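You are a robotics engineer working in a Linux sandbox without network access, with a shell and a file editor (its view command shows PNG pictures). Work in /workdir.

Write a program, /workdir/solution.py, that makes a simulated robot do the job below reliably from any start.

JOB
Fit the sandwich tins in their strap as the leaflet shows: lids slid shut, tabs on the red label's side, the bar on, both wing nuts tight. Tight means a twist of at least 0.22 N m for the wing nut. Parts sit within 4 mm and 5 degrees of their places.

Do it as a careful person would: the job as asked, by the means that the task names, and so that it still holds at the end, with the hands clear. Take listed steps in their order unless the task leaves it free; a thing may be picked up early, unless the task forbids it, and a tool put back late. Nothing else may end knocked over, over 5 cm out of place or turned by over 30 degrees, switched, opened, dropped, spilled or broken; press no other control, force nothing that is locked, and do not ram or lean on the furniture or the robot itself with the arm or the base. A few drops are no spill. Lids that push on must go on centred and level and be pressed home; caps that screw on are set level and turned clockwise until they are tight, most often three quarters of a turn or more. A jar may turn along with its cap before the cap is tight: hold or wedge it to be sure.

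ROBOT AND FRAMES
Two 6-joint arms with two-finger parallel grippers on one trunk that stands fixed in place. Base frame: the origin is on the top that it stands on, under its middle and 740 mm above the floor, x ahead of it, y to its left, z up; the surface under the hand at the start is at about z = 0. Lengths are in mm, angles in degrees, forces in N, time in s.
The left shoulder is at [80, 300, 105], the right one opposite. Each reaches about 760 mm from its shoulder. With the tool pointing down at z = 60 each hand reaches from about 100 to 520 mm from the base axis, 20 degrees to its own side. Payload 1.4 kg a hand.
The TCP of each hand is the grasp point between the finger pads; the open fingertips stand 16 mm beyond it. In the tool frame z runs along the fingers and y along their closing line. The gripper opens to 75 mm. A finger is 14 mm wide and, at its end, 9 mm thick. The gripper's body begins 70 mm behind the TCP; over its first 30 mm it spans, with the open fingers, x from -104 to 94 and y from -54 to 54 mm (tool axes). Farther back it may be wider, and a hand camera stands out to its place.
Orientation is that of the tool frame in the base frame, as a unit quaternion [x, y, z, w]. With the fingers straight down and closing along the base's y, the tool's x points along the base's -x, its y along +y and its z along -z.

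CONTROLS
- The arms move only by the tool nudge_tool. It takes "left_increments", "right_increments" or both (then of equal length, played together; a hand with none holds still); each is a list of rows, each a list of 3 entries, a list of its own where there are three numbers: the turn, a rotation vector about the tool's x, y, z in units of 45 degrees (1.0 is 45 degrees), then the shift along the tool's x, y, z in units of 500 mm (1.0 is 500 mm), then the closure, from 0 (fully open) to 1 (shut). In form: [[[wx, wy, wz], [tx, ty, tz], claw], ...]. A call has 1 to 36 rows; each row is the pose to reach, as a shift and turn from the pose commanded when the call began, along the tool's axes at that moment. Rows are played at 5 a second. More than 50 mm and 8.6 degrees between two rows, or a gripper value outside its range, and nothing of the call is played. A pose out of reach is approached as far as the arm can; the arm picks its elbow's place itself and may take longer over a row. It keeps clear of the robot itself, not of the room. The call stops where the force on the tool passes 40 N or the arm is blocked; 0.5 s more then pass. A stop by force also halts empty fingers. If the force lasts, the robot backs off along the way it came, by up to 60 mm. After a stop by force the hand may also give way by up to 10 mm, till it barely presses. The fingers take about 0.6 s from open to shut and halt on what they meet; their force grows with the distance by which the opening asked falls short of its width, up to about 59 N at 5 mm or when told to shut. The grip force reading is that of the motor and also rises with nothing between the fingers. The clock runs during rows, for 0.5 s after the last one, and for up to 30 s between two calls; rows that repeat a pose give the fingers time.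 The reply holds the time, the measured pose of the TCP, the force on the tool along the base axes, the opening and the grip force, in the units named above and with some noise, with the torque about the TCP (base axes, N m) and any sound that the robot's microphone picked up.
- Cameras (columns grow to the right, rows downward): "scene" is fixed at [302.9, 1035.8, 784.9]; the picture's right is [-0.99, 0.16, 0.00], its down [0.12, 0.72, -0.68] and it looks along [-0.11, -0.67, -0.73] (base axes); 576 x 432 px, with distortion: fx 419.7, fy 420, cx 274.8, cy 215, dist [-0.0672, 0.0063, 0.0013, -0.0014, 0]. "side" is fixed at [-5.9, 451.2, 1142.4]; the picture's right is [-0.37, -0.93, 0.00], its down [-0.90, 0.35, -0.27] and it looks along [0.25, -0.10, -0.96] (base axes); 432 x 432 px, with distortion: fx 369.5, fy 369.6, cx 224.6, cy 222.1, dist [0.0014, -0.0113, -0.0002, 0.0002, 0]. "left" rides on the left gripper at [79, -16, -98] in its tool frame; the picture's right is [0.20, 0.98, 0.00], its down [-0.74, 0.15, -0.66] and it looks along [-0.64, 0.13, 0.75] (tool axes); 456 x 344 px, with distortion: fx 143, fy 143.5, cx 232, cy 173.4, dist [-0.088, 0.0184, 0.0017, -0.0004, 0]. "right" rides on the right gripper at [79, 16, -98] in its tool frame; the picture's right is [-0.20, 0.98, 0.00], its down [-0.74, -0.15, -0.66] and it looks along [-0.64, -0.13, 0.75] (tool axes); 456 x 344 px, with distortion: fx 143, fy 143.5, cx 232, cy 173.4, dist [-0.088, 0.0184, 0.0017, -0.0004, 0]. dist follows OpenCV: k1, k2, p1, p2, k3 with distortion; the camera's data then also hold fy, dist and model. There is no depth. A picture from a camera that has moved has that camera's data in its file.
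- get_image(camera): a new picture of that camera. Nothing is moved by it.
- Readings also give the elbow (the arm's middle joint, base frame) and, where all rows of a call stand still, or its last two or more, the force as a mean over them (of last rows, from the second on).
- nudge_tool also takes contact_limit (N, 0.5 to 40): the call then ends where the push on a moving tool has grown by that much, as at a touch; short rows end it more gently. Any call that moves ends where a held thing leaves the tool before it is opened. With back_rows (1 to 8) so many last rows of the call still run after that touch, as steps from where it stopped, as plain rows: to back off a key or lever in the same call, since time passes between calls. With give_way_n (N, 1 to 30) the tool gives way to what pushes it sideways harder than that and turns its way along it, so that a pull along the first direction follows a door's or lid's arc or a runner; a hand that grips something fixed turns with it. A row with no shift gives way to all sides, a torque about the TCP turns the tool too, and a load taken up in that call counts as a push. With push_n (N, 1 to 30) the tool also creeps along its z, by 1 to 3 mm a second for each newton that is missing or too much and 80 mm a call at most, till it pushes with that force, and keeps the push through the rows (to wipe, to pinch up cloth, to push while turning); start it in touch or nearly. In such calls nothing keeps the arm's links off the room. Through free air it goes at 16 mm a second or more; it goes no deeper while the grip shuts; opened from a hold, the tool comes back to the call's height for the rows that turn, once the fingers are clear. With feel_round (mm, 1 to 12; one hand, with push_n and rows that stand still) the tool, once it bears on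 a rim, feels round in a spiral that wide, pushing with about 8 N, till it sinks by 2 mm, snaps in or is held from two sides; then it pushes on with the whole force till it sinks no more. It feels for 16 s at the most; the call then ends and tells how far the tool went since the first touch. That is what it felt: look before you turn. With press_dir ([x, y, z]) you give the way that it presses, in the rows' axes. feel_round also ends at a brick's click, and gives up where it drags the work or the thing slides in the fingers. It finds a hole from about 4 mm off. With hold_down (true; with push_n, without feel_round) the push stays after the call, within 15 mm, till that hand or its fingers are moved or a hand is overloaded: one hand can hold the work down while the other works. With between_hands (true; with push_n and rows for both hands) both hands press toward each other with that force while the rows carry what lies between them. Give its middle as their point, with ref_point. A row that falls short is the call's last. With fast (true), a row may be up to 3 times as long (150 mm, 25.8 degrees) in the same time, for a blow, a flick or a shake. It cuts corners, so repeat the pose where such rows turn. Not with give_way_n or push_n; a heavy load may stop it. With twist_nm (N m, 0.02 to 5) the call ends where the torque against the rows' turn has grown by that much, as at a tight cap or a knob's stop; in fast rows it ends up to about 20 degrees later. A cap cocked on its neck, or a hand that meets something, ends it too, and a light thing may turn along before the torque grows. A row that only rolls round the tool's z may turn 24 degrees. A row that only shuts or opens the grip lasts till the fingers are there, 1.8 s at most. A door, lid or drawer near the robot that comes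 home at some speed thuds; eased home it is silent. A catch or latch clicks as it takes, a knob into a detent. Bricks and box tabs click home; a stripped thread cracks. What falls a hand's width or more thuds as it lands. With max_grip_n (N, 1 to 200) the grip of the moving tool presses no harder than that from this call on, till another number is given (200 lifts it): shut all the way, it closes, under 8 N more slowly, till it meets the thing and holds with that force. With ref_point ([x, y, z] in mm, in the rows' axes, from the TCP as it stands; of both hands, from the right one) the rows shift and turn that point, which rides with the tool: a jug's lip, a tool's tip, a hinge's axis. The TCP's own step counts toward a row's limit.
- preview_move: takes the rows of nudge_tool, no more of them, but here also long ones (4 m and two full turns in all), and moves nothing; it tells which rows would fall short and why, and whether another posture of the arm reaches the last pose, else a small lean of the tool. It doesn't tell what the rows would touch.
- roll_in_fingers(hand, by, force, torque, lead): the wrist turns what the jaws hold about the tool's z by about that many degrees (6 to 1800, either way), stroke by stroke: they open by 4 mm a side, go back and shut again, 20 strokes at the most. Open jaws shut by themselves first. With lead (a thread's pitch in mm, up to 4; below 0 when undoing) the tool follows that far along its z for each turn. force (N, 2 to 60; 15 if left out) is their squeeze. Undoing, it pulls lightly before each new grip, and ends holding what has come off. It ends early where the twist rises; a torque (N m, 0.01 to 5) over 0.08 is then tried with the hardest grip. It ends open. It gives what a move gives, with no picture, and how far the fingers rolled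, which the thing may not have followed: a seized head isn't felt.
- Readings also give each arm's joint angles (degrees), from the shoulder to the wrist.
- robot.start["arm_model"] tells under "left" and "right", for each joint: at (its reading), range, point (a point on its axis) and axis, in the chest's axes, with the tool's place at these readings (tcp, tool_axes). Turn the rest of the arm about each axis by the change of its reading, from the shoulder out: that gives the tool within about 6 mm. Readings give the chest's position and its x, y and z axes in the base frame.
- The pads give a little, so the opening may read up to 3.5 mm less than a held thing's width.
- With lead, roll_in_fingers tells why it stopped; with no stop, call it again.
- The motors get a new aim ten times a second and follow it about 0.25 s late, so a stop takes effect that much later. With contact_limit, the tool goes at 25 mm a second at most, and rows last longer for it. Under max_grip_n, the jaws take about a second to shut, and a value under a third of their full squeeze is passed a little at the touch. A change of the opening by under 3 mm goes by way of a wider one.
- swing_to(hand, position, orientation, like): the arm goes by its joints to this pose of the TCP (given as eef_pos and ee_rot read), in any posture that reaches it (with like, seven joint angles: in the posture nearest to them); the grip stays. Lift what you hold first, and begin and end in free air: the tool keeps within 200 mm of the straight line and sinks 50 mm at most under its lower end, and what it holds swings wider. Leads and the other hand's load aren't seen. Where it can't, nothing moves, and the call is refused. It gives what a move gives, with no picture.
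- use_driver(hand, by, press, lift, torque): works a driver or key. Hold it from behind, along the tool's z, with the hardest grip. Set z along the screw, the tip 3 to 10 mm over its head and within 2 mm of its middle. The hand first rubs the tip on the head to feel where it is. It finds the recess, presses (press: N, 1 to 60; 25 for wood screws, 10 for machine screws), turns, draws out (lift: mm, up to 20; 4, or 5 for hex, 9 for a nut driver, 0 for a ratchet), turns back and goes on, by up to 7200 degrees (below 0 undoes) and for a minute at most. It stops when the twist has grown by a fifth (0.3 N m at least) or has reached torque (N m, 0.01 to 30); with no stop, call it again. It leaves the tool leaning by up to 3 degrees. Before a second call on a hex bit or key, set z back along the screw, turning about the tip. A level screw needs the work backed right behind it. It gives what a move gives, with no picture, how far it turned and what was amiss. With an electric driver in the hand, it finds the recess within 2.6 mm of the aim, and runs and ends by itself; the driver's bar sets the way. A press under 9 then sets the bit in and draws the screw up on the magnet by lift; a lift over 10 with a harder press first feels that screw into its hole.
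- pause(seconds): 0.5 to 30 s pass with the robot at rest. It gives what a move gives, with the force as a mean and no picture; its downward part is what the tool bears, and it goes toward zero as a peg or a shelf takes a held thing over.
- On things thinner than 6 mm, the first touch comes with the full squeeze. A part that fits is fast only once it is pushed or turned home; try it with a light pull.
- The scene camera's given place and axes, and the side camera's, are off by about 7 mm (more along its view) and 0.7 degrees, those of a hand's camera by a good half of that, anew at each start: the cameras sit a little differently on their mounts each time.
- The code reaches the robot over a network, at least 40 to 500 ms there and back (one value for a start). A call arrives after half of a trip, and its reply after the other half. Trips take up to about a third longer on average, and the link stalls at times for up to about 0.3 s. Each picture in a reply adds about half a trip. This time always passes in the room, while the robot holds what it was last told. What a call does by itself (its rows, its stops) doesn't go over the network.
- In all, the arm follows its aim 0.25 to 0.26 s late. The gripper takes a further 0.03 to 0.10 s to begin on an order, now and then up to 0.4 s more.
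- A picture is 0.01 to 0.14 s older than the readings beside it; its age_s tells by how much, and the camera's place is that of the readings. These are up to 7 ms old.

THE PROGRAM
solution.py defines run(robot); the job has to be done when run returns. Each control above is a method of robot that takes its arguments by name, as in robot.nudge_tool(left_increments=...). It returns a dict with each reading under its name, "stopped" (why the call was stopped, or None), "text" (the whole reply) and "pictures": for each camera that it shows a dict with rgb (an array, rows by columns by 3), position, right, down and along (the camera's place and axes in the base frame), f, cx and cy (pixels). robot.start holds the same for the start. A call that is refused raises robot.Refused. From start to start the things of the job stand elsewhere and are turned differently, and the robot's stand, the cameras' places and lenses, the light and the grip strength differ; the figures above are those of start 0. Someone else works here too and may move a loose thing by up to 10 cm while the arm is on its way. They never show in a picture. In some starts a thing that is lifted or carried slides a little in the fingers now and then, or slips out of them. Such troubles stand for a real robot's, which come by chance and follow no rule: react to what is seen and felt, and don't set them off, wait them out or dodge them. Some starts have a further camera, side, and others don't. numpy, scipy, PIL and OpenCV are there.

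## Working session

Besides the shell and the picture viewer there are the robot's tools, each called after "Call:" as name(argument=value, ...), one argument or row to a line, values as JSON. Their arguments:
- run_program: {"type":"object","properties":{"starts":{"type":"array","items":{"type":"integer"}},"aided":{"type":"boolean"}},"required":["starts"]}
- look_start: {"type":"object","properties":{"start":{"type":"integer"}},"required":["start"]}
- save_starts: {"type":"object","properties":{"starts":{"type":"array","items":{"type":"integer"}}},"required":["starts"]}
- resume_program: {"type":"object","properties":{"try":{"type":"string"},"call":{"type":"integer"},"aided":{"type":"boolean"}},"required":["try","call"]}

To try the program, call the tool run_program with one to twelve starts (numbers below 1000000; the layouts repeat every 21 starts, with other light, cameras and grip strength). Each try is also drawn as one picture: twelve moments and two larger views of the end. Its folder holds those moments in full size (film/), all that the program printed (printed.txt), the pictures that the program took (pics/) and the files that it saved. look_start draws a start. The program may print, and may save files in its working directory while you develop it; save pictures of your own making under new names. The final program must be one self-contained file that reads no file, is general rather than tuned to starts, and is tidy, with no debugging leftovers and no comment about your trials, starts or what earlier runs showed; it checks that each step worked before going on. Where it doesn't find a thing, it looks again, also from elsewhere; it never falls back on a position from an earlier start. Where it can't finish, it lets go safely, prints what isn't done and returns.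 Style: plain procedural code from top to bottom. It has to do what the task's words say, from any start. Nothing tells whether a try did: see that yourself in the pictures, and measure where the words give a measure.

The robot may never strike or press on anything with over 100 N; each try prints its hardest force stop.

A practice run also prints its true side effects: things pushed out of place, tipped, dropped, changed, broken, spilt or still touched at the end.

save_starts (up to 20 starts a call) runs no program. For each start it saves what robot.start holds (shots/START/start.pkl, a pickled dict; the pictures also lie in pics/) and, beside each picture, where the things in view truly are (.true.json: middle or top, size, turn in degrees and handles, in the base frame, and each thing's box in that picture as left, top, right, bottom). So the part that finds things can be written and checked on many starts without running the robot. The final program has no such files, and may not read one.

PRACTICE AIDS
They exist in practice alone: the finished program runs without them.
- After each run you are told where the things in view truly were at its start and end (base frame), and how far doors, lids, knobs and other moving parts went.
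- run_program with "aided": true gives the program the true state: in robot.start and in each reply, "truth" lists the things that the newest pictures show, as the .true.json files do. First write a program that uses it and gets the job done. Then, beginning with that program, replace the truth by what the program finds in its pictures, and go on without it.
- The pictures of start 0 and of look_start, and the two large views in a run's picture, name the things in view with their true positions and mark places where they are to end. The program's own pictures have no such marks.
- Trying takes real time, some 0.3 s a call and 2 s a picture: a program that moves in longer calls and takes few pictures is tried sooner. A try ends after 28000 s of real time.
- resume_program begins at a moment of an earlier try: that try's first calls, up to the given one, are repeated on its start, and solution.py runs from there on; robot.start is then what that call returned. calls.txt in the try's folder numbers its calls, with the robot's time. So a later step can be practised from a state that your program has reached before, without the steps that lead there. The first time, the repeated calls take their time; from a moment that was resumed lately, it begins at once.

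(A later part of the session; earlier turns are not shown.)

```bash
cd /workdir; cat src/a_base.py src/d_room.py
```

```text
"""Fit four sandwich tins in their strap: tins, sliding lids, locking bar, wing nuts.

The left arm does the work and its hand camera does the seeing. Models of the parts are
fitted to the edges in each picture, and one Kalman filter keeps the poses of all parts
together with the errors of the arm's readings. Lengths are in mm, angles in degrees,
poses are 4 x 4 matrices. The strap, the tins and the lids share their axes: x is the way
that a lid slides on (away from the red label), y runs along the strap and z is up.
"""
from contextlib import suppress
from heapq import heappop, heappush
from itertools import product

import cv2
import numpy as np
from scipy.spatial import ConvexHull
from scipy.spatial.transform import Rotation

S = {}  # what is known during a run: the robot, its readings, the things and their errors


# ---------------------------------------------------------------- poses

X, Y, Z = 0, 1, 2


def shift(x=0.0, y=0.0, z=0.0):
    pose = np.eye(4)
    pose[:3, 3] = x, y, z
    return pose


def turn(axis, angle):
    pose = np.eye(4)
    i, j = (axis + 1) % 3, (axis + 2) % 3
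    pose[i, i] = pose[j, j] = np.cos(np.radians(angle))
    pose[j, i] = np.sin(np.radians(angle))
    pose[i, j] = -pose[j, i]
    return pose


def frame(position, axes):
    pose = shift(*position)
    pose[:3, :3] = axes
    return pose


def inverse(pose):
    return frame(-pose[:3, :3].T @ pose[:3, 3], pose[:3, :3].T)


def carry(pose, points):
    return np.asarray(points, float) @ pose[:3, :3].T + pose[:3, 3]


def twist(step):
    """The pose made of a shift (first three numbers) and a rotation vector (last three)."""
    return frame(step[:3], Rotation.from_rotvec(np.radians(step[3:])).as_matrix())


def step_between(a, b):
    """The twist that leads from pose a to pose b, in the axes of a."""
    pose = inverse(a) @ b
    return np.r_[pose[:3, 3], np.degrees(Rotation.from_matrix(pose[:3, :3]).as_rotvec())]


def gap_between(a, b):
    step = step_between(a, b)
    return np.linalg.norm(step[:3]), np.linalg.norm(step[3:])


def adjoint(pose):
    """Takes a small twist in the axes of the pose to the axes in which the pose is given."""
    axes = pose[:3, :3]
    lever = np.radians(np.cross(pose[:3, 3], axes.T).T)
    return np.block([[axes, lever], [np.zeros((3, 3)), axes]])


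def heading(pose):
    return np.degrees(np.arctan2(pose[1, 0], pose[0, 0]))


def pointing(yaw, tilt=0.0):
    """Fingers down with the camera behind them, leaning out by tilt toward the heading yaw."""
    return turn(Z, yaw) @ turn(Y, 180 - tilt)


# ---------------------------------------------------------------- the left arm

FOOT = shift(60, 300, 0)
UPPER_ARM, FOREARM, BEND = 264.0, 252.25, 13.76
WRIST_TO_TOOL = shift(44, 0, 166.3)
JOINT_RANGE = np.array([[-148, -88, 22, -88, 2, -118], [173, 118, 175, 88, 178, 118]])

# The arm's unknowns: the zeros of its joints, their play, its stand (height, two leans), its sag, its elbow's gain.
ZEROS, PLAY, STAND, SAG, GAIN = slice(0, 6), slice(6, 12), slice(12, 15), slice(15, 17), 17
ARM_SPREAD = np.r_[0, 2, 2, 3, 2.5, 2.5, np.full(6, 0.2), 6, 0.4, 0.8, 0.6, 0.6, 0.01]


def links(joints):
    """Poses of the shoulder, the elbow, the wrist and the tool."""
    shoulder = FOOT @ turn(Z, -joints[0]) @ shift(20, 0, 105) @ turn(Y, joints[1])
    elbow = shoulder @ shift(z=UPPER_ARM) @ turn(Y, joints[2] - BEND)
    wrist = elbow @ shift(z=FOREARM) @ turn(Y, joints[3] + BEND)
    tool = wrist @ shift(z=74) @ turn(X, 90 - joints[4]) @ turn(Z, -joints[5]) @ WRIST_TO_TOOL
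    return shoulder, elbow, wrist, tool


def solve_joints(tool):
    """Joint angles of a faultless arm for this pose; beyond its reach, those with a straight elbow."""
    wrist = inverse(FOOT) @ tool @ inverse(WRIST_TO_TOOL)
    azimuth = np.degrees(np.arctan2(wrist[1, 3], wrist[0, 3]))
    wrist = turn(Z, -azimuth) @ wrist
    side = np.degrees(np.arcsin(np.clip(wrist[1, 2], -1, 1)))
    pitch = np.degrees(np.arctan2(wrist[0, 2], wrist[2, 2])) % 360
    out = wrist[0, 3] - 20 - 74 * np.sin(np.radians(pitch))
    up = wrist[2, 3] - 105 - 74 * np.cos(np.radians(pitch))
    fold = np.arccos(np.clip((out**2 + up**2 - UPPER_ARM**2 - FOREARM**2) / (2 * UPPER_ARM * FOREARM), -1, 1))
    lean = np.degrees(np.arctan2(out, up) - np.arctan2(FOREARM * np.sin(fold), UPPER_ARM + FOREARM * np.cos(fold)))
    elbow = np.degrees(fold) + BEND
    roll = heading(turn(X, side) @ turn(Y, -pitch) @ wrist)
    return np.array([-azimuth, lean, elbow, pitch - lean - elbow, 90 + side, -roll])


def joint_errors(joints, arm):
    upper, fore = np.sin(np.radians([joints[1], joints[1] + joints[2] - BEND]))
    bent = arm[SAG] * [upper + fore - 1, fore - 1] + (0, arm[GAIN] * (joints[2] - 90))
    return arm[ZEROS] + arm[PLAY] + np.r_[0, bent, 0, 0, 0]


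def stand(arm):
    height, roll, pitch = arm[STAND]
    return FOOT @ shift(z=height) @ turn(X, roll) @ turn(Y, pitch) @ inverse(FOOT)


def tool_at(joints, arm=None):
    """Where the tool truly is when the joints read so."""
    arm = S["arm"] if arm is None else arm
    return stand(arm) @ links(joints + joint_errors(joints, arm))[3]


def joints_for(tool):
    """What the joints read when the tool truly has this pose."""
    true = solve_joints(inverse(stand(S["arm"])) @ tool)
    return true - joint_errors(true - S["arm"][ZEROS], S["arm"])


def joint_room(tool):
    """Degrees left to the nearest end of a joint's range; below zero the pose is out of reach.
    Those of the elbow count for less, since a nearly straight arm feels forces badly."""
    joints = joints_for(tool)
    return min(((joints - JOINT_RANGE[0]) / (1, 1, 3, 1, 1, 1)).min(), (JOINT_RANGE[1] - joints).min())


# ---------------------------------------------------------------- shapes

WOOD, DARK, RED, BRASS, GREY, BLUE, STEEL, BLACK = range(8)
POCKETS = (-123, -41, 41, 123)
STUDS = (-180, 180)
STUD_TOP, POST_TOP, BAR_THICKNESS = 77.0, 52.4, 8.0
NUT_SEAT, THREAD_START = POST_TOP + BAR_THICKNESS, STUD_TOP - 9.5
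TIN_SEAT, TIN_HEIGHT, LID_SEAT, REST_TOP = 2.0, 48.0, 43.3, 14.0

# Which way brightness, redness and blueness change across an edge from one paint to another.
CONTRAST = np.zeros((8, 8, 3))
for darker, lighter, change in [
        (DARK, WOOD, (1, .5, -.5)), (BLACK, WOOD, (1, .5, -.5)), (GREY, WOOD, (0, .6, -1)), (DARK, GREY, (1, 0, 0)),
        (WOOD, RED, (-.3, 1, 0)), (DARK, RED, (0, 1, 0)), (GREY, RED, (-.3, 1, 0)),
        (WOOD, BRASS, (-.4, .3, -1)), (DARK, BRASS, (0, .5, -1)), (GREY, BRASS, (-.3, .5, -1)),
        (WOOD, BLUE, (-.5, -1, 1)), (DARK, BLUE, (0, -1, 1)), (GREY, BLUE, (-.5, -1, 1)), (BRASS, BLUE, (0, -1, 1))]:
    CONTRAST[darker, lighter] = change
    CONTRAST[lighter, darker] = np.negative(change)


def box(x0, x1, y0, y1, z0, z1):
    return list(product((x0, x1), (y0, y1), (z0, z1)))


def rod(y, *rings):
    angles = np.radians(np.arange(0, 360, 22.5))
    return [(radius * np.cos(a), y + radius * np.sin(a), z) for radius, z in rings for a in angles]


def rounded(length, width, z):
    return [(a * (length - u), b * (width - v), z)
            for a, b in product((-1, 1), repeat=2) for u, v in ((0, 2.8), (.85, .85), (2.8, 0))]


def make_shape(pieces, spacing=1.5):
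    """Convex pieces (corners, paint) as solids, with points strung along all of their edges."""
    solids, strung = [], []
    for corners, paint in pieces:
        corners = np.array(corners, float)
        hull = ConvexHull(corners)
        middle, planes = corners.mean(0), np.unique(hull.equations.round(6), axis=0)
        paints = np.where((paint == GREY) & (planes[:, 2] < .9), STEEL, paint)  # its sides mirror the table
        solids.append(dict(planes=planes, paints=paints, middle=middle,
                           radius=np.linalg.norm(corners - middle, axis=1).max()))
        for face, corner in product(range(len(hull.simplices)), range(3)):
            other = hull.neighbors[face, corner]
            normals = hull.equations[[face, other], :3]
            if other > face and normals[0] @ normals[1] < .99999:
                a, b = corners[np.delete(hull.simplices[face], corner)]
                count = int(np.ceil(np.linalg.norm(b - a) / spacing))
                points = a + np.outer(np.arange(count) + .5, b - a) / count
                strung.append(np.c_[points, np.tile(np.r_[(b - a) / count, normals.ravel()], (count, 1))])
    points, along, normal_a, normal_b = np.split(np.vstack(strung), 4, axis=1)
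    return dict(solids=solids, points=points, along=along, normals=(normal_a, normal_b))


def strap_pieces():
    pieces = [(box(-53.8, -49.6, -45, 45, 2.5, 23.4), RED)]
    for s in (-1, 1):
        pieces += [(box(s * 49.9, s * 52.7, -192, 192, 0, 22.7), DARK),
                   (box(s * 21.7, s * 38.3, -192, 192, 0, TIN_SEAT), DARK),
                   (box(-49.9, 49.9, s * 168.1, s * 192, 2, 6), DARK),
                   (rod(s * 180, (6.9, 3), (6.9, POST_TOP)), DARK),
                   (rod(s * 180, (2.6, 50), (2.6, 75), (1.7, STUD_TOP)), STEEL)]
        pieces += [(box(-49.9, 49.9, y + s * 24, y + s * 26.6, 2, 19.9), DARK) for y in POCKETS]
    return pieces


def tin_pieces():
    pieces = [(rounded(47.3, 21.3, 0) + rounded(48.3, 22.3, 1.5) + rounded(50, 24.5, TIN_HEIGHT), BRASS)]
    for s in (-1, 1):
        lip = product((-1, 1), ((50, 23), (50, 26), (43, 28)), (45.5, TIN_HEIGHT))
        pieces.append(([(a * x, s * y, z) for a, (x, y), z in lip], BRASS))
    return pieces


def lid_pieces():
    pieces = [(box(-52, 50, -30.5, 30.5, 5.2, 7.5), GREY),
              (box(-47.3, -19.9, -1.9, 1.9, 6.5, 21) + box(-43.3, -23.9, -1.9, 1.9, 21, 25), RED),
              (box(-52, -50, -20, 20, 0, 6.2), GREY)]
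    return pieces + [(box(-50, 40, s * 25.1, s * 30.5, 0, 6.2), GREY) for s in (-1, 1)]


def nut_pieces():
    wing = ((6, .5), (17.5, 10), (17.5, 18.4), (15, 21), (9, 18), (6, 8))
    wings = [([(x, s * y, z) for x in (-1.9, 1.9) for y, z in wing], STEEL) for s in (-1, 1)]
    return wings + [(rod(0, (7.5, 0), (6.8, 10)), GREY)]


def finger_pieces(width):
    pieces = []
    for s in (-1, 1):
        tip, knee, root, foot = (
            box(x0, x1, s * (width / 2 + y0), s * (width / 2 + y1), z, z) for x0, x1, y0, y1, z in (
                (-6.7, 6.5, 0, 2.3, 16), (-28.9, 6.5, .6, 7, -10.3), (-66.6, 5.6, 3.4, 25.3, -52.7),
                (-66.6, 5.6, 4, 22.8, -61.8)))
        pieces += [(tip + knee, BLACK), (knee + root + foot, BLACK)]
    return pieces + [(box(-45, 5.6, width / 2 - 34, width / 2 + 23.5, -68, -61.8), BLACK)]


SHAPES = dict(
    strap=make_shape(strap_pieces()), tin=make_shape(tin_pieces()), lid=make_shape(lid_pieces()),
    bar=make_shape([(box(-10.8, 10.8, -192, 192, 0, BAR_THICKNESS), BLUE)]), nut=make_shape(nut_pieces(), 1),
    gripper=make_shape([(box(-104, 6, -50, 50, -160, -66), BLACK)], 5))


# ---------------------------------------------------------------- room to move

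# What the hand must not touch, as boxes (x0, x1, y0, y1, z0, z1) in the axes of each thing.
BOXES = dict(
    strap=[(-54, 53, -192, 192, 0, 23)] + [(-r, r, y - r, y + r, 0, top)
                                           for y in STUDS for r, top in ((7, POST_TOP), (3, STUD_TOP))],
    tin=[(-50, 50, y, y + 6, 0, TIN_HEIGHT) for y in (-28, 22)] + [(x, x + 3, -24, 24, 0, TIN_HEIGHT) for x in (-50, 47)],
    lid=[(-52, 50, -30.5, 30.5, 0, 7.5), (-47, -20, -2, 2, 0, 25)],
    bar=[(-11, 11, -192, 192, 0, BAR_THICKNESS)],
    nut=[(-7.5, 7.5, -7.5, 7.5, 0, 10), (-2, 2, -17.5, 17.5, 0, 21)])
LEAFLET_LEAN, LEAFLET_BOX = 22, (-10, 200, -225, 225, 0, 305)
REST_BOXES = [(-25, 25, y - 10, y + 10, -REST_TOP, 0) for y in (-110, 110)]  # the blocks under the bar
ROBOT_BOXES = [(turn(Z, angle), (-55, 55, -23, 23, 0, 130)) for angle in (0, 45, 90, 135)]  # the trunk's foot
ROBOT_BOXES += [(np.eye(4), limits) for limits in (
    (-200, 35, -35, 35, 130, 600),  # the trunk
    (0, 130, -370, -240, 0, 500), (100, 400, -460, -260, 130, 500),  # the parked right arm
    (24, 96, 200, 400, 0, 5), (24, 96, -400, -200, 0, 5))]  # the arms' foot plates
TURRET_BOX, UPPER_ARM_BOX = (-45, 60, -45, 45, 0, 140), (-25, 25, -25, 25, 0, UPPER_ARM)

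FINGER_PIECES = finger_pieces(1)[:4]
FINGER_POINTS = np.vstack([make_shape(FINGER_PIECES, 6)["points"]] + [corners for corners, _ in FINGER_PIECES])
HAND_BALLS = np.array([(x, y, -74, 16) for x in range(-92, 1, 15) for y in (-42, -21, 0, 21, 42)]  # the body
                      + [(-44, 0, z, 44) for z in (-110, -140, -170)]  # its motor
                      + [(79, -16, -102, 26), (55, -12, -120, 22), (25, -6, -130, 22)])  # the camera


def obstacles(without=None):
    """Poses and limits of the boxes of all that stands about."""
    boxes = ROBOT_BOXES + list(product(S["rests"], REST_BOXES))
    boxes += [(place_of(t) @ turn(Y, LEAFLET_LEAN), LEAFLET_BOX) for t in known("leaflet")]
    return boxes + [(place_of(t), limits) for t in known(*BOXES) for limits in BOXES[t["kind"]]
                    if t is not without and not is_held(t)]


def distances(points, boxes):
    """How far each point lies from the nearest box."""
    poses, limits = (np.array(part, float) for part in zip(*boxes))
    local = (points - poses[:, None, :3, 3]) @ poses[:, :3, :3]
    beyond = np.maximum(limits[:, None, 0::2] - local, local - limits[:, None, 1::2])
    return (np.linalg.norm(np.maximum(beyond, 0), axis=2) + np.minimum(beyond.max(2), 0)).min(0)


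def body_points(kind):
    return SHAPES[kind]["points"][::5]


def finger_points(opening):
    return FINGER_POINTS + np.sign(FINGER_POINTS * (0, 1, 0)) * opening / 2


def clearance(tool, opening, boxes, load=None):
    """The smallest gap between the boxes and the hand, the wrist or the points of a load in the tool's axes.
    Only the fingers and the load may come down to the table."""
    joints = solve_joints(tool)
    shoulder, elbow, wrist, _ = links(joints)
    points = carry(tool, finger_points(opening) if load is None else np.vstack([finger_points(opening), load]))
    balls = np.vstack([np.c_[points, np.zeros(len(points))], np.c_[carry(tool, HAND_BALLS[:, :3]), HAND_BALLS[:, 3]]])
    own = [(FOOT @ turn(Z, -joints[0]), TURRET_BOX), (shoulder, UPPER_ARM_BOX)]
    arm = np.vstack([carry(wrist, [(0, 0, 0), (0, 0, 74)]), carry(elbow, [(0, 0, z) for z in (0, 80, 160)])])
    return min((distances(balls[:, :3], boxes + own) - balls[:, 3]).min(), distances(arm, boxes).min() - 50,
               (balls[len(points):, 2] - balls[len(points):, 3]).min(), 4 * points[:, 2].min() + 6)


def awkwardness(tools, opening, boxes):
    """A cost for coming near the joints' limits or the boxes in any of these poses; infinite if too near."""
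    room = min(joint_room(tool) for tool in tools)
    if room < 0:
        return np.inf
    gap = min(clearance(tool, opening, boxes) for tool in tools)
    return np.inf if gap < 0 else 2 * max(0, 8 - room) + 3 * max(0, 5 - gap) ** 2


# ---------------------------------------------------------------- ways to hold things

FULL_OPENING = 75.0
TILTS, SKEWS = (0, -10, 10, -20, 20, 30, 40, 50, 58), (0, -10, 10, -20, 20)


def tips_at(x, y, z, yaw, tilt):
    """The tool's pose when the lowest corner of its fingertips is z above this point."""
    corner = 6.6 * abs(np.sin(np.radians(tilt)))
    return shift(x, y, z + corner) @ pointing(yaw, tilt) @ shift(z=-16)


def grip(pose, width, cost, final=True):
    """A hold: the tool's pose on the thing before and after the fingers shut, and the width between them.
    A final one serves to fit the thing; the others only to move it to a better place."""
    return dict(pose=pose, held=pose, width=width, opening=min(max(width + 13, 24), FULL_OPENING), cost=cost, final=final)


def pinch(x, y, z, yaw, tilt, skew, width, cost):
    """A hold on a thin wall. The fingers may come askew; the thing turns as they shut."""
    hold = grip(tips_at(x, y, z, yaw, tilt), width, cost + abs(tilt) + abs(skew), False)
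    return dict(hold, pose=tips_at(x, y, z, yaw + skew, tilt), opening=24 + abs(skew) / 4)


def both_ways(grips):
    """These grips from either end of a thing that looks the same from both."""
    return grips + [dict(hold, pose=turn(Z, 180) @ hold["pose"]) for hold in grips]


def tin_grips():
    grips = [grip(shift(x, 0, 44) @ pointing(0, tilt), 56, abs(tilt) - x) for x in (0, -15, -30) for tilt in TILTS]
    for side, tilt, skew in product((-1, 1), TILTS, SKEWS):
        grips += [pinch(-22, side * 25, 38, 0, tilt, skew, 6.5, 70), pinch(-48.5, side * 4, 38, side * 90, tilt, skew, 3.2, 70)]
    return both_ways(grips)


def lid_grips():
    grips = []
    for tilt in TILTS + (-30, -15, -5):
        grips += [grip(tips_at(x, 0, 2, 0, tilt), 61, abs(tilt) + abs(x - 15)) for x in (15, 0, -15, 30)]
        grips += [grip(tips_at(x, 0, 2, yaw, tilt), 61, abs(tilt) + 20 + abs(x), False)
                  for x, yaw in ((0, 180), (30, 180), (-30, 180), (-30, 0))]
        grips += [pinch(-33.5, 0, 11, yaw, tilt, skew, 3.8, 30) for yaw in (0, 180) for skew in SKEWS + (-30, 30)]
    return grips


def bar_grips():
    return [grip(tips_at(0, 0, -3, yaw, tilt), 21.6, abs(tilt)) for yaw in (90, -90) for tilt in TILTS[:5]]


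def across_wings(tilt):
    return grip(tips_at(0, 0, 6, 0, tilt), 35, abs(tilt))


def across_hub(tilt, yaw=90):
    return grip(tips_at(0, 0, 2, yaw, tilt), 14.8, abs(tilt) + abs(yaw - 90) + 20, False)


def nut_grips():
    tilts = TILTS[:7] + (-30, -36, 45)
    return both_ways([across_wings(tilt) for tilt in tilts]
                     + [across_hub(tilt, yaw) for tilt in tilts for yaw in (90, 75, 105, 60, 120)])


GRIPS = dict(tin=tin_grips(), lid=lid_grips(), bar=bar_grips(), nut=nut_grips())
```

```bash
cd /workdir; cat src/e_move.py
```

```text
# ---------------------------------------------------------------- moving

ROW_LENGTH, ROW_TURN = 35.0, 7.0
ELBOW_STEP = 1.5, 3.8  # degrees a row when straight and when bent; any faster, and the forearm lags its readings
FRICTION = np.array([.08, .14, .1, .22, .19, .27])  # degrees by which each joint trails its aim
TOUCH = 6.0  # N
STRIDE, OVER_TABLE, OVER_THINGS = 20.0, 22.0, 10.0  # of a load that is carried


class Trouble(Exception):
    """The job cannot go on."""


def rows_from(origin, poses, grip):
    rows, rotation = [], np.zeros(3)
    for pose in poses:
        step = step_between(origin, pose)
        angle = np.linalg.norm(step[3:])
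        rotation = step[3:] * (1 - 360 / angle if angle > 90 and step[3:] @ rotation < 0 else 1)
        rows.append([list(rotation / 45), list(step[:3] / 500), grip])
    return rows


def send(start, poses, hand="left", **options):
    """Play the rows that lead from the start through these poses. Gives why they stopped, or None."""
    for first in range(0, len(poses), 36):
        rows = rows_from(poses[first - 1] if first else start, poses[first:first + 36], S["grip"] * (hand == "left"))
        note_reply(S["robot"].nudge_tool(**{hand + "_increments": rows}, **options))
        if S["reply"]["stopped"]:
            break
    return S["reply"]["stopped"]


def paced(aims):
    """Poses for these joint angles, with others between them where the step would be too big for a row."""
    poses = []
    for a, b in zip([S["aim"]] + aims, aims):
        distance, angle = gap_between(links(a)[3], links(b)[3])
        elbow = abs(b[2] - a[2]) / np.interp(min(a[2], b[2]), (26, 45), ELBOW_STEP)
        count = int(max(distance / (ROW_LENGTH + 5), angle / (ROW_TURN + .6), elbow)) + 1
        poses += [links(joints)[3] for joints in np.linspace(a, b, count + 1)[1:]]
    return poses


def follow(poses, in_touch=False, **options):
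    """Lead the tool truly through these poses, allowing for the joints' friction. Gives why it stopped, or None.
    What the tool falls short by is made up for in the next move, unless it is in touch."""
    aims, goal = [], S["joints"]
    for pose in [between for a, b in zip([here()] + poses, poses) for between in straight(a, b)]:
        before, goal = goal, joints_for(pose)
        S["way"] = np.clip(S["way"] + (goal - before) / .12, -1, 1)
        aims.append(goal + FRICTION * S["way"])
    stopped = send(links(S["aim"])[3], paced(aims), **options)
    miss = S["joints"] - goal
    S["aim"] = aims[-1] + (miss if stopped else 0 if in_touch else miss - np.clip(miss / 2, -FRICTION, FRICTION))
    return stopped


def here():
    return place_of(S["hand"])


def straight(start, end, length=ROW_LENGTH):
    """Poses along a straight line, without the first."""
    step = step_between(start, end)
    distance, angle = gap_between(start, end)
    count = int(max(distance / length, angle / ROW_TURN) - 1e-6) + 1
    return [start @ twist(step * k / count) for k in range(1, count + 1)]


def swing(start, end, length=ROW_LENGTH):
    """Poses that the tool passes when all joints turn evenly, without the first."""
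    first, last = joints_for(start), joints_for(end)
    count = int(np.abs(last - first).max() / ROW_TURN) + 1
    while True:
        poses = [tool_at(joints) for joints in np.linspace(first, last, count + 1)]
        steps = np.max([gap_between(a, b) for a, b in zip(poses, poses[1:])], axis=0)
        excess = (steps / (length, ROW_TURN)).max()
        if excess <= 1:
            return poses[1:]
        count = int(count * excess) + 1


def move(goal, **options):
    return follow(straight(here(), goal, 12), **options)


def ease(goal, force=TOUCH):
    """Move slowly in a straight line. Tells whether the tool got there without a touch."""
    return not follow(straight(here(), goal, 4), contact_limit=force)


def press(goal, force):
    """Move slowly toward a pose that may lie beyond what the tool can get to."""
    follow(straight(here(), goal, 4), in_touch=True, contact_limit=force)


def set_opening(width, **options):
    S["grip"] = float(np.clip(1 - width / FULL_OPENING, 0, 1))
    send(np.eye(4), [np.eye(4)] * 4, **options)


def above(pose, height):
    """A pose higher up: straight above where the arm reaches it, else lifted at the shoulder."""
    joints = joints_for(pose)
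    reach = np.linalg.norm(pose[:2, 3] - FOOT[:2, 3])
    for share in np.linspace(0, 1, 6):
        lifted = tool_at(joints - (0, np.degrees(share * height / reach), 0, 0, 0, 0))
        lifted = shift(z=(1 - share) * height) @ lifted
        if joint_room(lifted) >= min(joint_room(pose), 4) - .5:
            break
    return lifted


def overlook(azimuth, reach=230, roll=0):
    """A pose well above everything on the table."""
    return FOOT @ turn(Z, azimuth) @ shift(reach, 0, 172) @ pointing(0, 5) @ turn(Z, roll)


def drawn_in(pose):
    """A high pose near the shoulder, with the arm turned and the wrist rolled as at this pose."""
    joints = joints_for(pose)
    return tool_at(np.r_[joints[0], joints_for(overlook(0, 260))[1:5], joints[5]])


def meets_robot(tool):
    """Whether the robot, which keeps clear of itself, would stop short of a pose close to it."""
    if min(np.linalg.norm(tool[:2, 3] - FOOT[:2, 3]), np.linalg.norm(tool[:2, 3])) > 225:
        return False
    high = np.linspace(joints_for(drawn_in(here())), joints_for(drawn_in(tool)), 4)
    poses = [links(joints)[3] for joints in (*high, joints_for(above(tool, 35)), joints_for(tool))]
    text = S["robot"].preview_move(left_increments=rows_from(links(S["aim"])[3], poses, S["grip"]))["text"]
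    say('preview', text[:100])
    return "would meet" in text


def travel(goal):
    """Go to a pose in free air by the lowest route that keeps well clear of everything."""
    start, boxes = here(), obstacles()
    load = next((carry(t["pose"], body_points(t["kind"])) for t in known() if is_held(t)), None)
    ends = [(pose[:3, 3], .7 * clearance(pose, S["width"], boxes, load)) for pose in (start, goal)]
    routes = [[start, goal]] + [[start, above(start, h), above(goal, h), goal] for h in (25, 55, 90)]
    for h in (30, 70):
        routes.append([start, above(start, h), drawn_in(start), drawn_in(goal), above(goal, h), goal])
    best = -np.inf
    for route in routes:
        spare = min(clearance(pose, S["width"], boxes, load)
                    - min(25, *(gap + .2 * np.linalg.norm(pose[:3, 3] - end) for end, gap in ends))
                    for a, b in zip(route, route[1:]) for pose in swing(a, b, 14))
        if spare > best:
            best, chosen = spare, route
        if best >= 0:
            break
    if best < 0: say('ROUTE', best, [g for _, g in ends])
    legs = [swing(a, b) for a, b in zip(chosen, chosen[1:])]
    if follow([pose for leg in legs for pose in leg + leg[-1:]]):
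        move(above(here(), 40))


def cell_of(points):
    x0, x1, y0, y1 = WORK_AREA
    return np.int32((np.clip(points[:, :2], (x0, y0), (x1 - 1, y1 - 1)) - (x0, y0)) / CELL)


def skyline(boxes):
    """How high the hand and its load have to stay over each cell of the work area."""
    heights = np.full(cells(WORK_AREA)[0].shape, OVER_TABLE, np.float32)
    for pose, limits in boxes:
        corners, layer = carry(pose, box(*limits)), np.zeros_like(heights)
        cv2.fillConvexPoly(layer, cv2.convexHull(cell_of(corners))[..., ::-1].copy(), corners[:, 2].max() + OVER_THINGS)
        heights = np.maximum(heights, layer)
    return cv2.dilate(heights, cv2.getStructuringElement(cv2.MORPH_ELLIPSE, (9, 9)))


def low_path(start, goal, boxes, load):
    """Poses a stride apart that keep a load low and, where they can, over bare table. None if there is no way."""
    tall = [(pose, limits) for pose, limits in boxes if limits[5] > 100]
    heights = skyline([(pose, limits) for pose, limits in boxes if limits[5] <= 100])
    span = goal[:2, 3] - start[:2, 3]
    count = int(np.linalg.norm(span) / STRIDE) + 1
    strides = np.array([span / count, span[::-1] * (-1, 1) * STRIDE / np.linalg.norm(span)])
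    turns = [tool_at(joints)[:3, :3] for joints in np.linspace(joints_for(start), joints_for(goal), 41)]
    points = np.vstack([load, finger_points(S["width"]), HAND_BALLS[:, :3] + np.outer(HAND_BALLS[:, 3], (0, 0, 1))])
    least_room = min(3, joint_room(start), joint_room(goal)) - 1
    least_gap = min(14, *(clearance(pose, S["width"], tall, load) for pose in (start, goal))) - 4
    queue, paths = [(0.0, 0, 0, ())], {(): []}
    while queue:
        cost, i, j, previous = heappop(queue)
        if (i, j) in paths or not (-6 < i < count + 6 and abs(j) < 10):
            continue
        share = np.hypot(i, j) / (np.hypot(i, j) + np.hypot(count - i, j))
        pose = frame(np.r_[start[:2, 3] + (i, j) @ strides, 0], turns[round(40 * share)])
        placed = carry(pose, points)
        under = heights[tuple(cell_of(placed).T)]
        pose[2, 3] = (under - placed[:, 2]).max()
        fall = pose[2, 3] + placed[:len(load), 2].min()
        paths[i, j] = paths[previous] + [pose]
        if joint_room(pose) > least_room and clearance(pose, S["width"], tall, load) > least_gap:
            if (i, j) == (count, 0):
                return paths[i, j]
            risk = (fall / OVER_TABLE) ** 2 + 4 * np.mean(under[:len(load)] > OVER_TABLE)
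            for di, dj in product((-1, 0, 1), repeat=2):
                heappush(queue, (cost + np.hypot(di, dj) * risk, i + di, j + dj, (i, j)))
    return None


def carry_low(thing, goal):
    """Take the held thing to a pose of the tool by a way on which a fall would do little harm."""
    start, boxes, load = here(), obstacles(), carry(thing["pose"], body_points(thing["kind"]))
    path = np.linalg.norm((goal - start)[:2, 3]) > 2 * STRIDE and low_path(start, goal, boxes, load)
    if not path:
        say('NO LOW PATH', np.linalg.norm((goal - start)[:2, 3]))
        return travel(goal)
    route = [above(start, max(path[0][2, 3], path[1][2, 3], start[2, 3]) - start[2, 3])]
    for three in zip(path, path[1:], path[2:]):
        places = np.array(three)[:, :3, 3]
        route.append(frame(np.r_[places[:, :2].mean(0), places[:, 2].max()], three[1][:3, :3]))
    route += [above(goal, max(path[-1][2, 3], path[-2][2, 3], goal[2, 3]) - goal[2, 3]), goal]
    gaps = [clearance(pose, S["width"], boxes, load) for a, b in zip(route, route[1:]) for pose in straight(a, b, 14)]
    say('carry', thing['kind'], len(path), round(min(gaps)), [round(carry(p, load)[:, 2].min()) for p in route[::2]])
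    if min(gaps) < min(5, gaps[0], gaps[-1]) - 2:
        travel(goal)
    elif follow(route):
        move(above(here(), 40))


def park_right_arm():
    start = read_pose(S["reply"], "right")
    send(start, straight(start, shift(60, -300, 190) @ turn(Z, -15) @ shift(230) @ pointing(0, 10)), hand="right")
```

```bash
cd /workdir; cat src/f_handle.py
```

```text
# ---------------------------------------------------------------- looking

SURVEY = ([overlook(azimuth) for azimuth in (-55, -20, 15, 50, 85)]
          + [overlook(azimuth, 270, 90) for azimuth in (90, 55, 20, -10, -40)])
SECOND_SURVEY = ([overlook(azimuth, 290, -90) for azimuth in (-70, -35, 0, 35, 70)]
                 + [overlook(azimuth, 280) for azimuth in (65, 30, 0, -35, -70)])


def calibrate_camera():
    """The fingers show how the camera sits on the hand. Along its view it can be far off."""
    pictures, results = [], []
    for width in (30, FULL_OPENING):
        set_opening(width)
        pictures.append(take_picture())
    for along in (0, -8, 8, -16, 16):
        S["camera"]["pose"] = given_mount(pictures[-1]) @ shift(z=along)
        for _ in range(2):
            put(S["camera"], S["hand"], S["camera"]["pose"], (3, 3, 7, .4, .4, .4))
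            share = sum(fit_shapes(picture, [S["hand"]])[0] or 0 for picture in pictures)
        results.append((share, remember()))
    recall(max(results, key=lambda result: result[0])[1])


def pictures_from(poses):
    travel(poses[0])
    pictures = [take_picture()]
    for pose in poses[1:]:
        follow(swing(here(), pose))
        pictures.append(take_picture())
    return pictures


def missing(kind=None):
    return [t for t in S["things"] if t["pose"] is None and kind in (None, t["kind"])]


def search_table():
    """Look over the whole table, from a second set of places if need be, for all that is missing."""
    pictures = []
    for poses in (SURVEY, SECOND_SURVEY):
        pictures += pictures_from(poses)
        if missing("strap"):
            find_strap(pictures)
        for kind in list(COUNTS)[1:]:
            if missing(kind) and not missing("strap"):
                find(missing(kind), pictures)
        if not missing():
            break
    else:
        raise Trouble("could not find: " + ", ".join(t["kind"] for t in missing()))
    for picture in pictures:
        match(picture)
    x, y = cells(WORK_AREA)
    S["table"] = np.any([colour_layer(pictures, "wood", 0, WORK_AREA) > .5]
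                        + [covered(t["kind"], place_of(t), x, y, 45) for t in known(*SHAPES)], axis=0)


def find_nearby(thing, picture):
    """Find a loose thing upright at or near its last place, and tell whether it shows clearly.
    If it does not, that place is kept."""
    memory, was, kind = remember(), place_of(thing), thing["kind"]
    if is_upright(thing) and fit_on_table(thing, picture, was) and share_found(thing) > CLEAR_FIT[kind] - .1 * (kind == "nut"):
        return True
    recall(memory)
    find([thing], [picture], around(was, dict(strap=360, bar=360, nut=140).get(kind, 170)))
    say('REFIND', thing['kind'], None if thing['pose'] is None else (step_between(was, thing['pose']), round(thing['fit'], 2)))
    if thing["pose"] is None or share_found(thing) < CLEAR_FIT[kind]:
        recall(memory)
        return False
    return True


def look():
    """Take a picture and bring all poses up to date with it, also those of things that were moved."""
    picture = take_picture()
    match(picture)
    for thing in known("strap", "tin", "lid", "bar"):
        if thing["parent"] is None and is_astray(thing):
            find_nearby(thing, picture)
    return picture


def look_around(thing):
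    """Find a loose thing, however it lies, from three places above where it was, else from all over the table."""
    azimuth, reach = -solve_joints(place_of(thing) @ pointing(0))[0], np.clip(from_shoulder(thing) - 130, 230, 290)
    pictures = pictures_from([overlook(azimuth + aside, reach) for aside in (-22, 22, 0)])
    if not (find_nearby(thing, pictures[-1]) if thing is S["strap"] else find_fallen(thing, pictures)):
        thing["pose"] = None
        search_table()


def locate(thing):
    """Make sure where a loose thing is: from here if it shows, else from elsewhere."""
    picture = look()
    settled = fits(thing) and not (thing["kind"] == "nut" and is_upright(thing))
    if not (settled or find_nearby(thing, picture)):
        look_around(thing)


def fell_on_studs(thing):
    """Look whether the bar or a nut, let go right over its place, has come to sit there."""
    seats = dict(bar=[shift(z=POST_TOP) @ turn(Z, angle) for angle in (0, 180)],
                 nut=[shift(0, y, THREAD_START) @ turn(Z, angle) for y in STUDS for angle in range(0, 180, 20)])
    was, memory = inverse(place_of(S["strap"])) @ place_of(thing), remember()
    near = [seat for seat in seats.get(thing["kind"], []) if np.linalg.norm((seat - was)[:2, 3]) < 25]
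    if near:
        best_fit(thing, take_picture(), S["strap"], near, (1, 1, 1, .5, .5, 8 * (thing["kind"] == "nut")), CREEP)
        say('ON STUDS?', thing['kind'], thing['fit'], step_between(np.eye(4), thing['pose']))
        if share_found(thing) > CLEAR_FIT[thing["kind"]]:
            return True
    recall(memory)
    return False


# ---------------------------------------------------------------- picking and putting down

HOVER = dict(tin=42, lid=35, bar=30, nut=35)  # how far above its grip the hand stops to look
SQUEEZE = dict(tin=40, lid=55, bar=55, nut=65)  # N
# How far a thing can be off, in the tool's axes, once the fingers have shut on it and after a slip.
IN_HAND = dict(tin=(1, .3, 1, .4, 1, .5), lid=(1, .3, 1, .4, 1, .5), bar=(.7, .3, .7, .4, .3, .3),
               nut=(.8, .3, .6, 1, 1.5, 3))
SLIPPED = dict(tin=(4, .4, 4, .5, 5, .5), lid=(4, .4, 3, .5, 5, .5), bar=(3, .3, 2, .4, 3, .3),
               nut=(2, .3, 2, 1, 4, 3))
SLIPS = [shift(x, 0, z) @ turn(Y, angle) for x, z, angle in product((0, -8, 8), (0, 6), (0, -15, 15, -30, 30))]


def from_shoulder(thing):
    return np.linalg.norm(place_of(thing)[:2, 3] - FOOT[:2, 3])


def backed(pose, hold, distance):
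    """The tool's pose at a distance from its grip on a thing at this pose, on the side that is the thing's top."""
    return above(pose @ hold["pose"], distance) if pose[2, 2] > .99 else pose @ shift(z=distance) @ hold["pose"]


def ranked_grips(thing, pose, boxes, stations=None, count=1):
    """The best few grips, with their costs, for taking a thing from this pose. Given stations, a function
    from the tool's pose on the thing to its later poses, only final grips that also serve there."""
    boxes_with_it = boxes + [(pose, limits) for limits in BOXES[thing["kind"]]]
    ranked = []
    for hold in sorted(GRIPS[thing["kind"]], key=lambda hold: hold["cost"]):
        if len(ranked) >= count and hold["cost"] >= ranked[count - 1][0]:
            break
        if hold["final"] or not stations:
            cost = hold["cost"] + 15 * sum(hold is failed for failed in thing["failed"])
            cost += awkwardness([pose @ hold["pose"]], hold["opening"], boxes_with_it)
            if pose[2, 2] <= .99 and cost < np.inf:
                cost += awkwardness([backed(pose, hold, HOVER[thing["kind"]])], hold["opening"], boxes_with_it)
            later = stations(hold["held"]) if stations else []
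            if later and cost < np.inf:
                cost += awkwardness(later, hold["width"] + 6, boxes)
            if cost < np.inf and not any(map(meets_robot, [pose @ hold["pose"]] + later[:2])):
                ranked = sorted(ranked + [(cost, hold)], key=lambda entry: entry[0])
    return ranked[:count]


def free_spots(thing, boxes):
    """Poses within easy reach at which a thing can lie on the table, well clear of all else."""
    x, y = cells(WORK_AREA)
    points = body_points(thing["kind"])
    for reach, azimuth, yaw in product((250, 300, 350, 400, 440), range(-80, 91, 10), (0, -45, 45, 90)):
        spot = FOOT @ turn(Z, azimuth) @ shift(reach) @ turn(Z, yaw)
        if (distances(carry(spot, points), boxes).min() > 22
                and S["table"][covered(thing["kind"], spot, x, y, 30)].mean() > .97):
            yield spot


def plan_pick(thing, stations):
    """The grip to take a thing with, if there is one, and a spot to set it down first, if that is needed."""
    pose, boxes = place_of(thing), obstacles(without=thing)
    plans = [(cost, hold, None) for cost, hold in ranked_grips(thing, pose, boxes, stations)]
    if thing["kind"] != "bar" and not (plans and plans[0][0] < 45):
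        grips = ranked_grips(thing, pose, boxes, count=4)
        for spot, (cost, hold) in product(free_spots(thing, boxes), grips):
            cost += 25 + np.linalg.norm(spot[:2, 3] - pose[:2, 3]) / 40
            cost += awkwardness([spot @ hold["held"]], hold["opening"] + 4, boxes)
            if cost < min([plan[0] for plan in plans], default=np.inf):
                plans += [(cost + later, hold, spot) for later, _ in ranked_grips(thing, spot, boxes, stations)]
    if not plans:
        return None, None
    say('plan', thing['kind'], round(from_shoulder(thing)), [(round(c), h['width'], round(h['cost']), s is not None) for c, h, s in [min(plans, key=lambda plan: plan[0])]])
    return min(plans, key=lambda plan: plan[0])[1:]


def close_on(thing, hold):
    """Shut the fingers. Tells whether they stopped at the width of the grip; the thing then goes with the hand."""
    set_opening(0, max_grip_n=SQUEEZE[thing["kind"]])
    S["hold"] = hold
    if abs(S["width"] - hold["width"] + 1) > min(3.5, .7 * hold["width"]):
        say('BAD WIDTH', thing['kind'], S['width'], hold['width'])
        if is_empty():
            thing["fit"] = 0.0
        set_opening(hold["opening"])
        return False
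    off, spread = step_between(place_of(thing) @ hold["pose"], here()), np.array(IN_HAND[thing["kind"]])
    put(thing, S["hand"], inverse(hold["held"] @ twist(off * (1, 0, 1, 0, 1, 0))), spread, .3 * spread)
    return True


def is_empty():
    return S["width"] < .4 * S["hold"]["width"]


def see_held(thing):
    """Look. Tells whether the thing is still in the hand. A slip is believed if it fits clearly better."""
    picture, small = look(), thing["kind"] == "nut"
    if is_empty():
        say('LOST', thing['kind'], S['width'])
        return False
    steady, share, was = remember(), share_found(thing), thing["pose"]
    guesses = [was] if small or fits(thing) else [slip @ was for slip in SLIPS]
    slipped = best_fit(thing, picture, S["hand"], guesses, SLIPPED[thing["kind"]], thing["drift"])
    if share_found(thing) > share + .035 or not fits(thing): say('SLIP?', thing['kind'], share, share_found(thing), step_between(inverse(was), inverse(thing['pose'])))
    if not slipped or share_found(thing) < share + (.1 if small else .05):
        recall(steady)
    return not is_astray(thing)


def let_go(thing, parent=None, height=0.0):
    """Open the fingers. The thing is then taken to lie flat at this height on its new parent."""
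    pose = inverse(place_of(parent)) @ place_of(thing)
    set_opening(S["hold"]["opening"] - 3)
    spread = 2 * ON_TABLE + (0 if parent is None else np.array([0, 0, .5, .5, .5, 0]))
    put(thing, parent, shift(*pose[:2, 3], height) @ turn(Z, heading(pose)), spread, CREEP)


def off_by(thing, pose):
    """By how much a thing is off a pose: three shifts and three turns, in the axes of that pose."""
    return step_between(pose, place_of(thing))


def tool_for(thing, pose):
    """The pose of the tool that gives the held thing this pose."""
    return pose @ inverse(thing["pose"])


def set_down(thing, spot):
    """Lay the held thing on the table at a spot, draw back and see where it is."""
    if not is_empty():
        carry_low(thing, above(tool_for(thing, spot), OVER_TABLE))
        if see_held(thing):
            move(above(tool_for(thing, spot), 12))
    if not is_empty():
        press(shift(z=-3) @ tool_for(thing, spot), 7)
    let_go(thing, None, spot[2, 3])
    move(above(here(), HOVER[thing["kind"]]))
    if not fell_on_studs(thing):
        locate(thing)


def put_aside(thing):
    """Set the held thing down at the nearest free spot; the bar goes back on its rest."""
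    boxes, pose = obstacles(), place_of(thing)
    spots = S["rests"][-1:] if thing["kind"] == "bar" else free_spots(thing, boxes)
    set_down(thing, min(spots, key=lambda spot: awkwardness([tool_for(thing, spot)], S["hold"]["opening"], boxes)
                        + gap_between(spot, pose)[0] / 40))


def grasp(thing, hold):
    """Shut the fingers on a thing. Tells whether they hold it; if not, it has been located anew."""
    kind, planned = thing["kind"], place_of(thing)
    set_opening(hold["opening"])
    travel(backed(planned, hold, HOVER[kind]))
    locate(thing)
    if kind != "lid" and gap_between(planned, place_of(thing))[1] > 160:
        put(thing, None, thing["pose"] @ turn(Z, 180), ON_TABLE, CREEP)
    distance, angle = gap_between(planned, place_of(thing))
    if distance > 10 or angle > 10 or gap_between(here(), planned @ hold["pose"])[0] > HOVER[kind] + 20:
        say('replan', kind, distance, angle)
        return False
    move(backed(place_of(thing), hold, HOVER[kind] - 8))
    planned = place_of(thing)
    for height in (HOVER[kind] - 18, 6, 0, 0, 0, 0):
        ease(backed(place_of(thing), hold, height))
        look()
        gone = is_astray(thing) or gap_between(planned, place_of(thing))[0] > 10
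        miss = (here() - place_of(thing) @ hold["pose"])[:3, 3] * (1, 1, 1.5)
        if gone or np.linalg.norm(miss) < 2.2:
            break
    say('grip', kind, step_between(place_of(thing) @ hold["pose"], here()), thing['fit'], S['reply']['left_wrist_force'])
    if np.linalg.norm(miss) < 4 and not gone and close_on(thing, hold):
        return True
    thing["failed"].append(hold)
    move(backed(planned, hold, HOVER[kind]))
    locate(thing)
    return False


def pick(thing, hold):
    """Take a loose thing and lift it. Tells whether it is in the hand; if not, it has been located anew."""
    if not grasp(thing, hold):
        return False
    x, y = place_of(thing)[:2, 3]
    spot = shift(x, y, REST_TOP * (thing["kind"] == "bar")) @ turn(Z, heading(place_of(thing)))
    say(before := thing["pose"], quiet=True)
    move(above(here(), OVER_TABLE + 3))
    if see_held(thing):
        say('held', S['width'], step_between(inverse(before), inverse(thing['pose'])), thing['fit'])
        return True
    thing["failed"].append(hold)
    set_down(thing, spot)
    return False


def fetch(thing, stations):
    """Get a thing into the hand with a grip that serves at the stations."""
    for _ in range(8):
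        hold, spot = plan_pick(thing, stations)
        if hold is None:
            say('NO PLAN', thing['kind'], step_between(np.eye(4), place_of(thing)))
            look_around(thing)
        elif pick(thing, hold):
            if spot is None:
                return
            set_down(thing, spot)
    raise Trouble("could not pick up a " + thing["kind"])


def bring(thing, stations):
    """Carry a thing to just above the first of the stations. Tells whether it arrived, held fit for all of them."""
    if not is_held(thing):
        fetch(thing, stations)
    for _ in range(3):
        carry_low(thing, above(stations(inverse(thing["pose"]))[0], 4))
        if not see_held(thing):
            break
        if not fits(S["strap"]):
            locate(S["strap"])
        poses = stations(inverse(thing["pose"]))
        if awkwardness(poses, S["width"], obstacles()) == np.inf:
            say('UNFIT HOLD', thing['kind'], min(map(joint_room, poses)))
            break
        if gap_between(here(), above(poses[0], 4))[0] < 15:
            move(poses[0])
            return True
    put_aside(thing)
    return False


def home_in(thing, goal, tolerance):
    """Look and correct until the held thing has the pose that the function gives. Tells whether it is still held."""
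    for _ in range(4):
        if not see_held(thing):
            return False
        distance, angle = gap_between(place_of(thing), goal())
        if max(distance, angle) < tolerance:
            break
        ease(tool_for(thing, goal()))
    return True


def lower(thing, goal):
    """Press the held thing down to the pose that the function gives. Tells whether it got down there."""
    for _ in range(2):
        press(shift(z=-2) @ tool_for(thing, goal()), 7)
        doubt(S["strap"], .5 * ON_TABLE)
        held, off = see_held(thing), off_by(thing, goal())
        say('lower', thing['kind'], off, thing['fit'], S['reply']['left_wrist_force'])
        if not held or off[Z] < 2.5 or np.abs(np.delete(off, Z)).max() > 2:
            break
    return held and off[Z] < 2.5


def rub(thing, goal, radius):
    """Move the held thing in a spiral about a goal, pressing lightly on what it rests on, so that it can drop in."""
    centre = shift(z=off_by(thing, goal)[Z] - 2) @ tool_for(thing, goal)
    angles = np.arange(30, 750, 30)
    spiral = [shift(*turn(Z, angle)[:2, 0] * radius * min(angle / 360, 1)) @ centre for angle in angles]
    follow(spiral + [centre], in_touch=True, contact_limit=14)
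```

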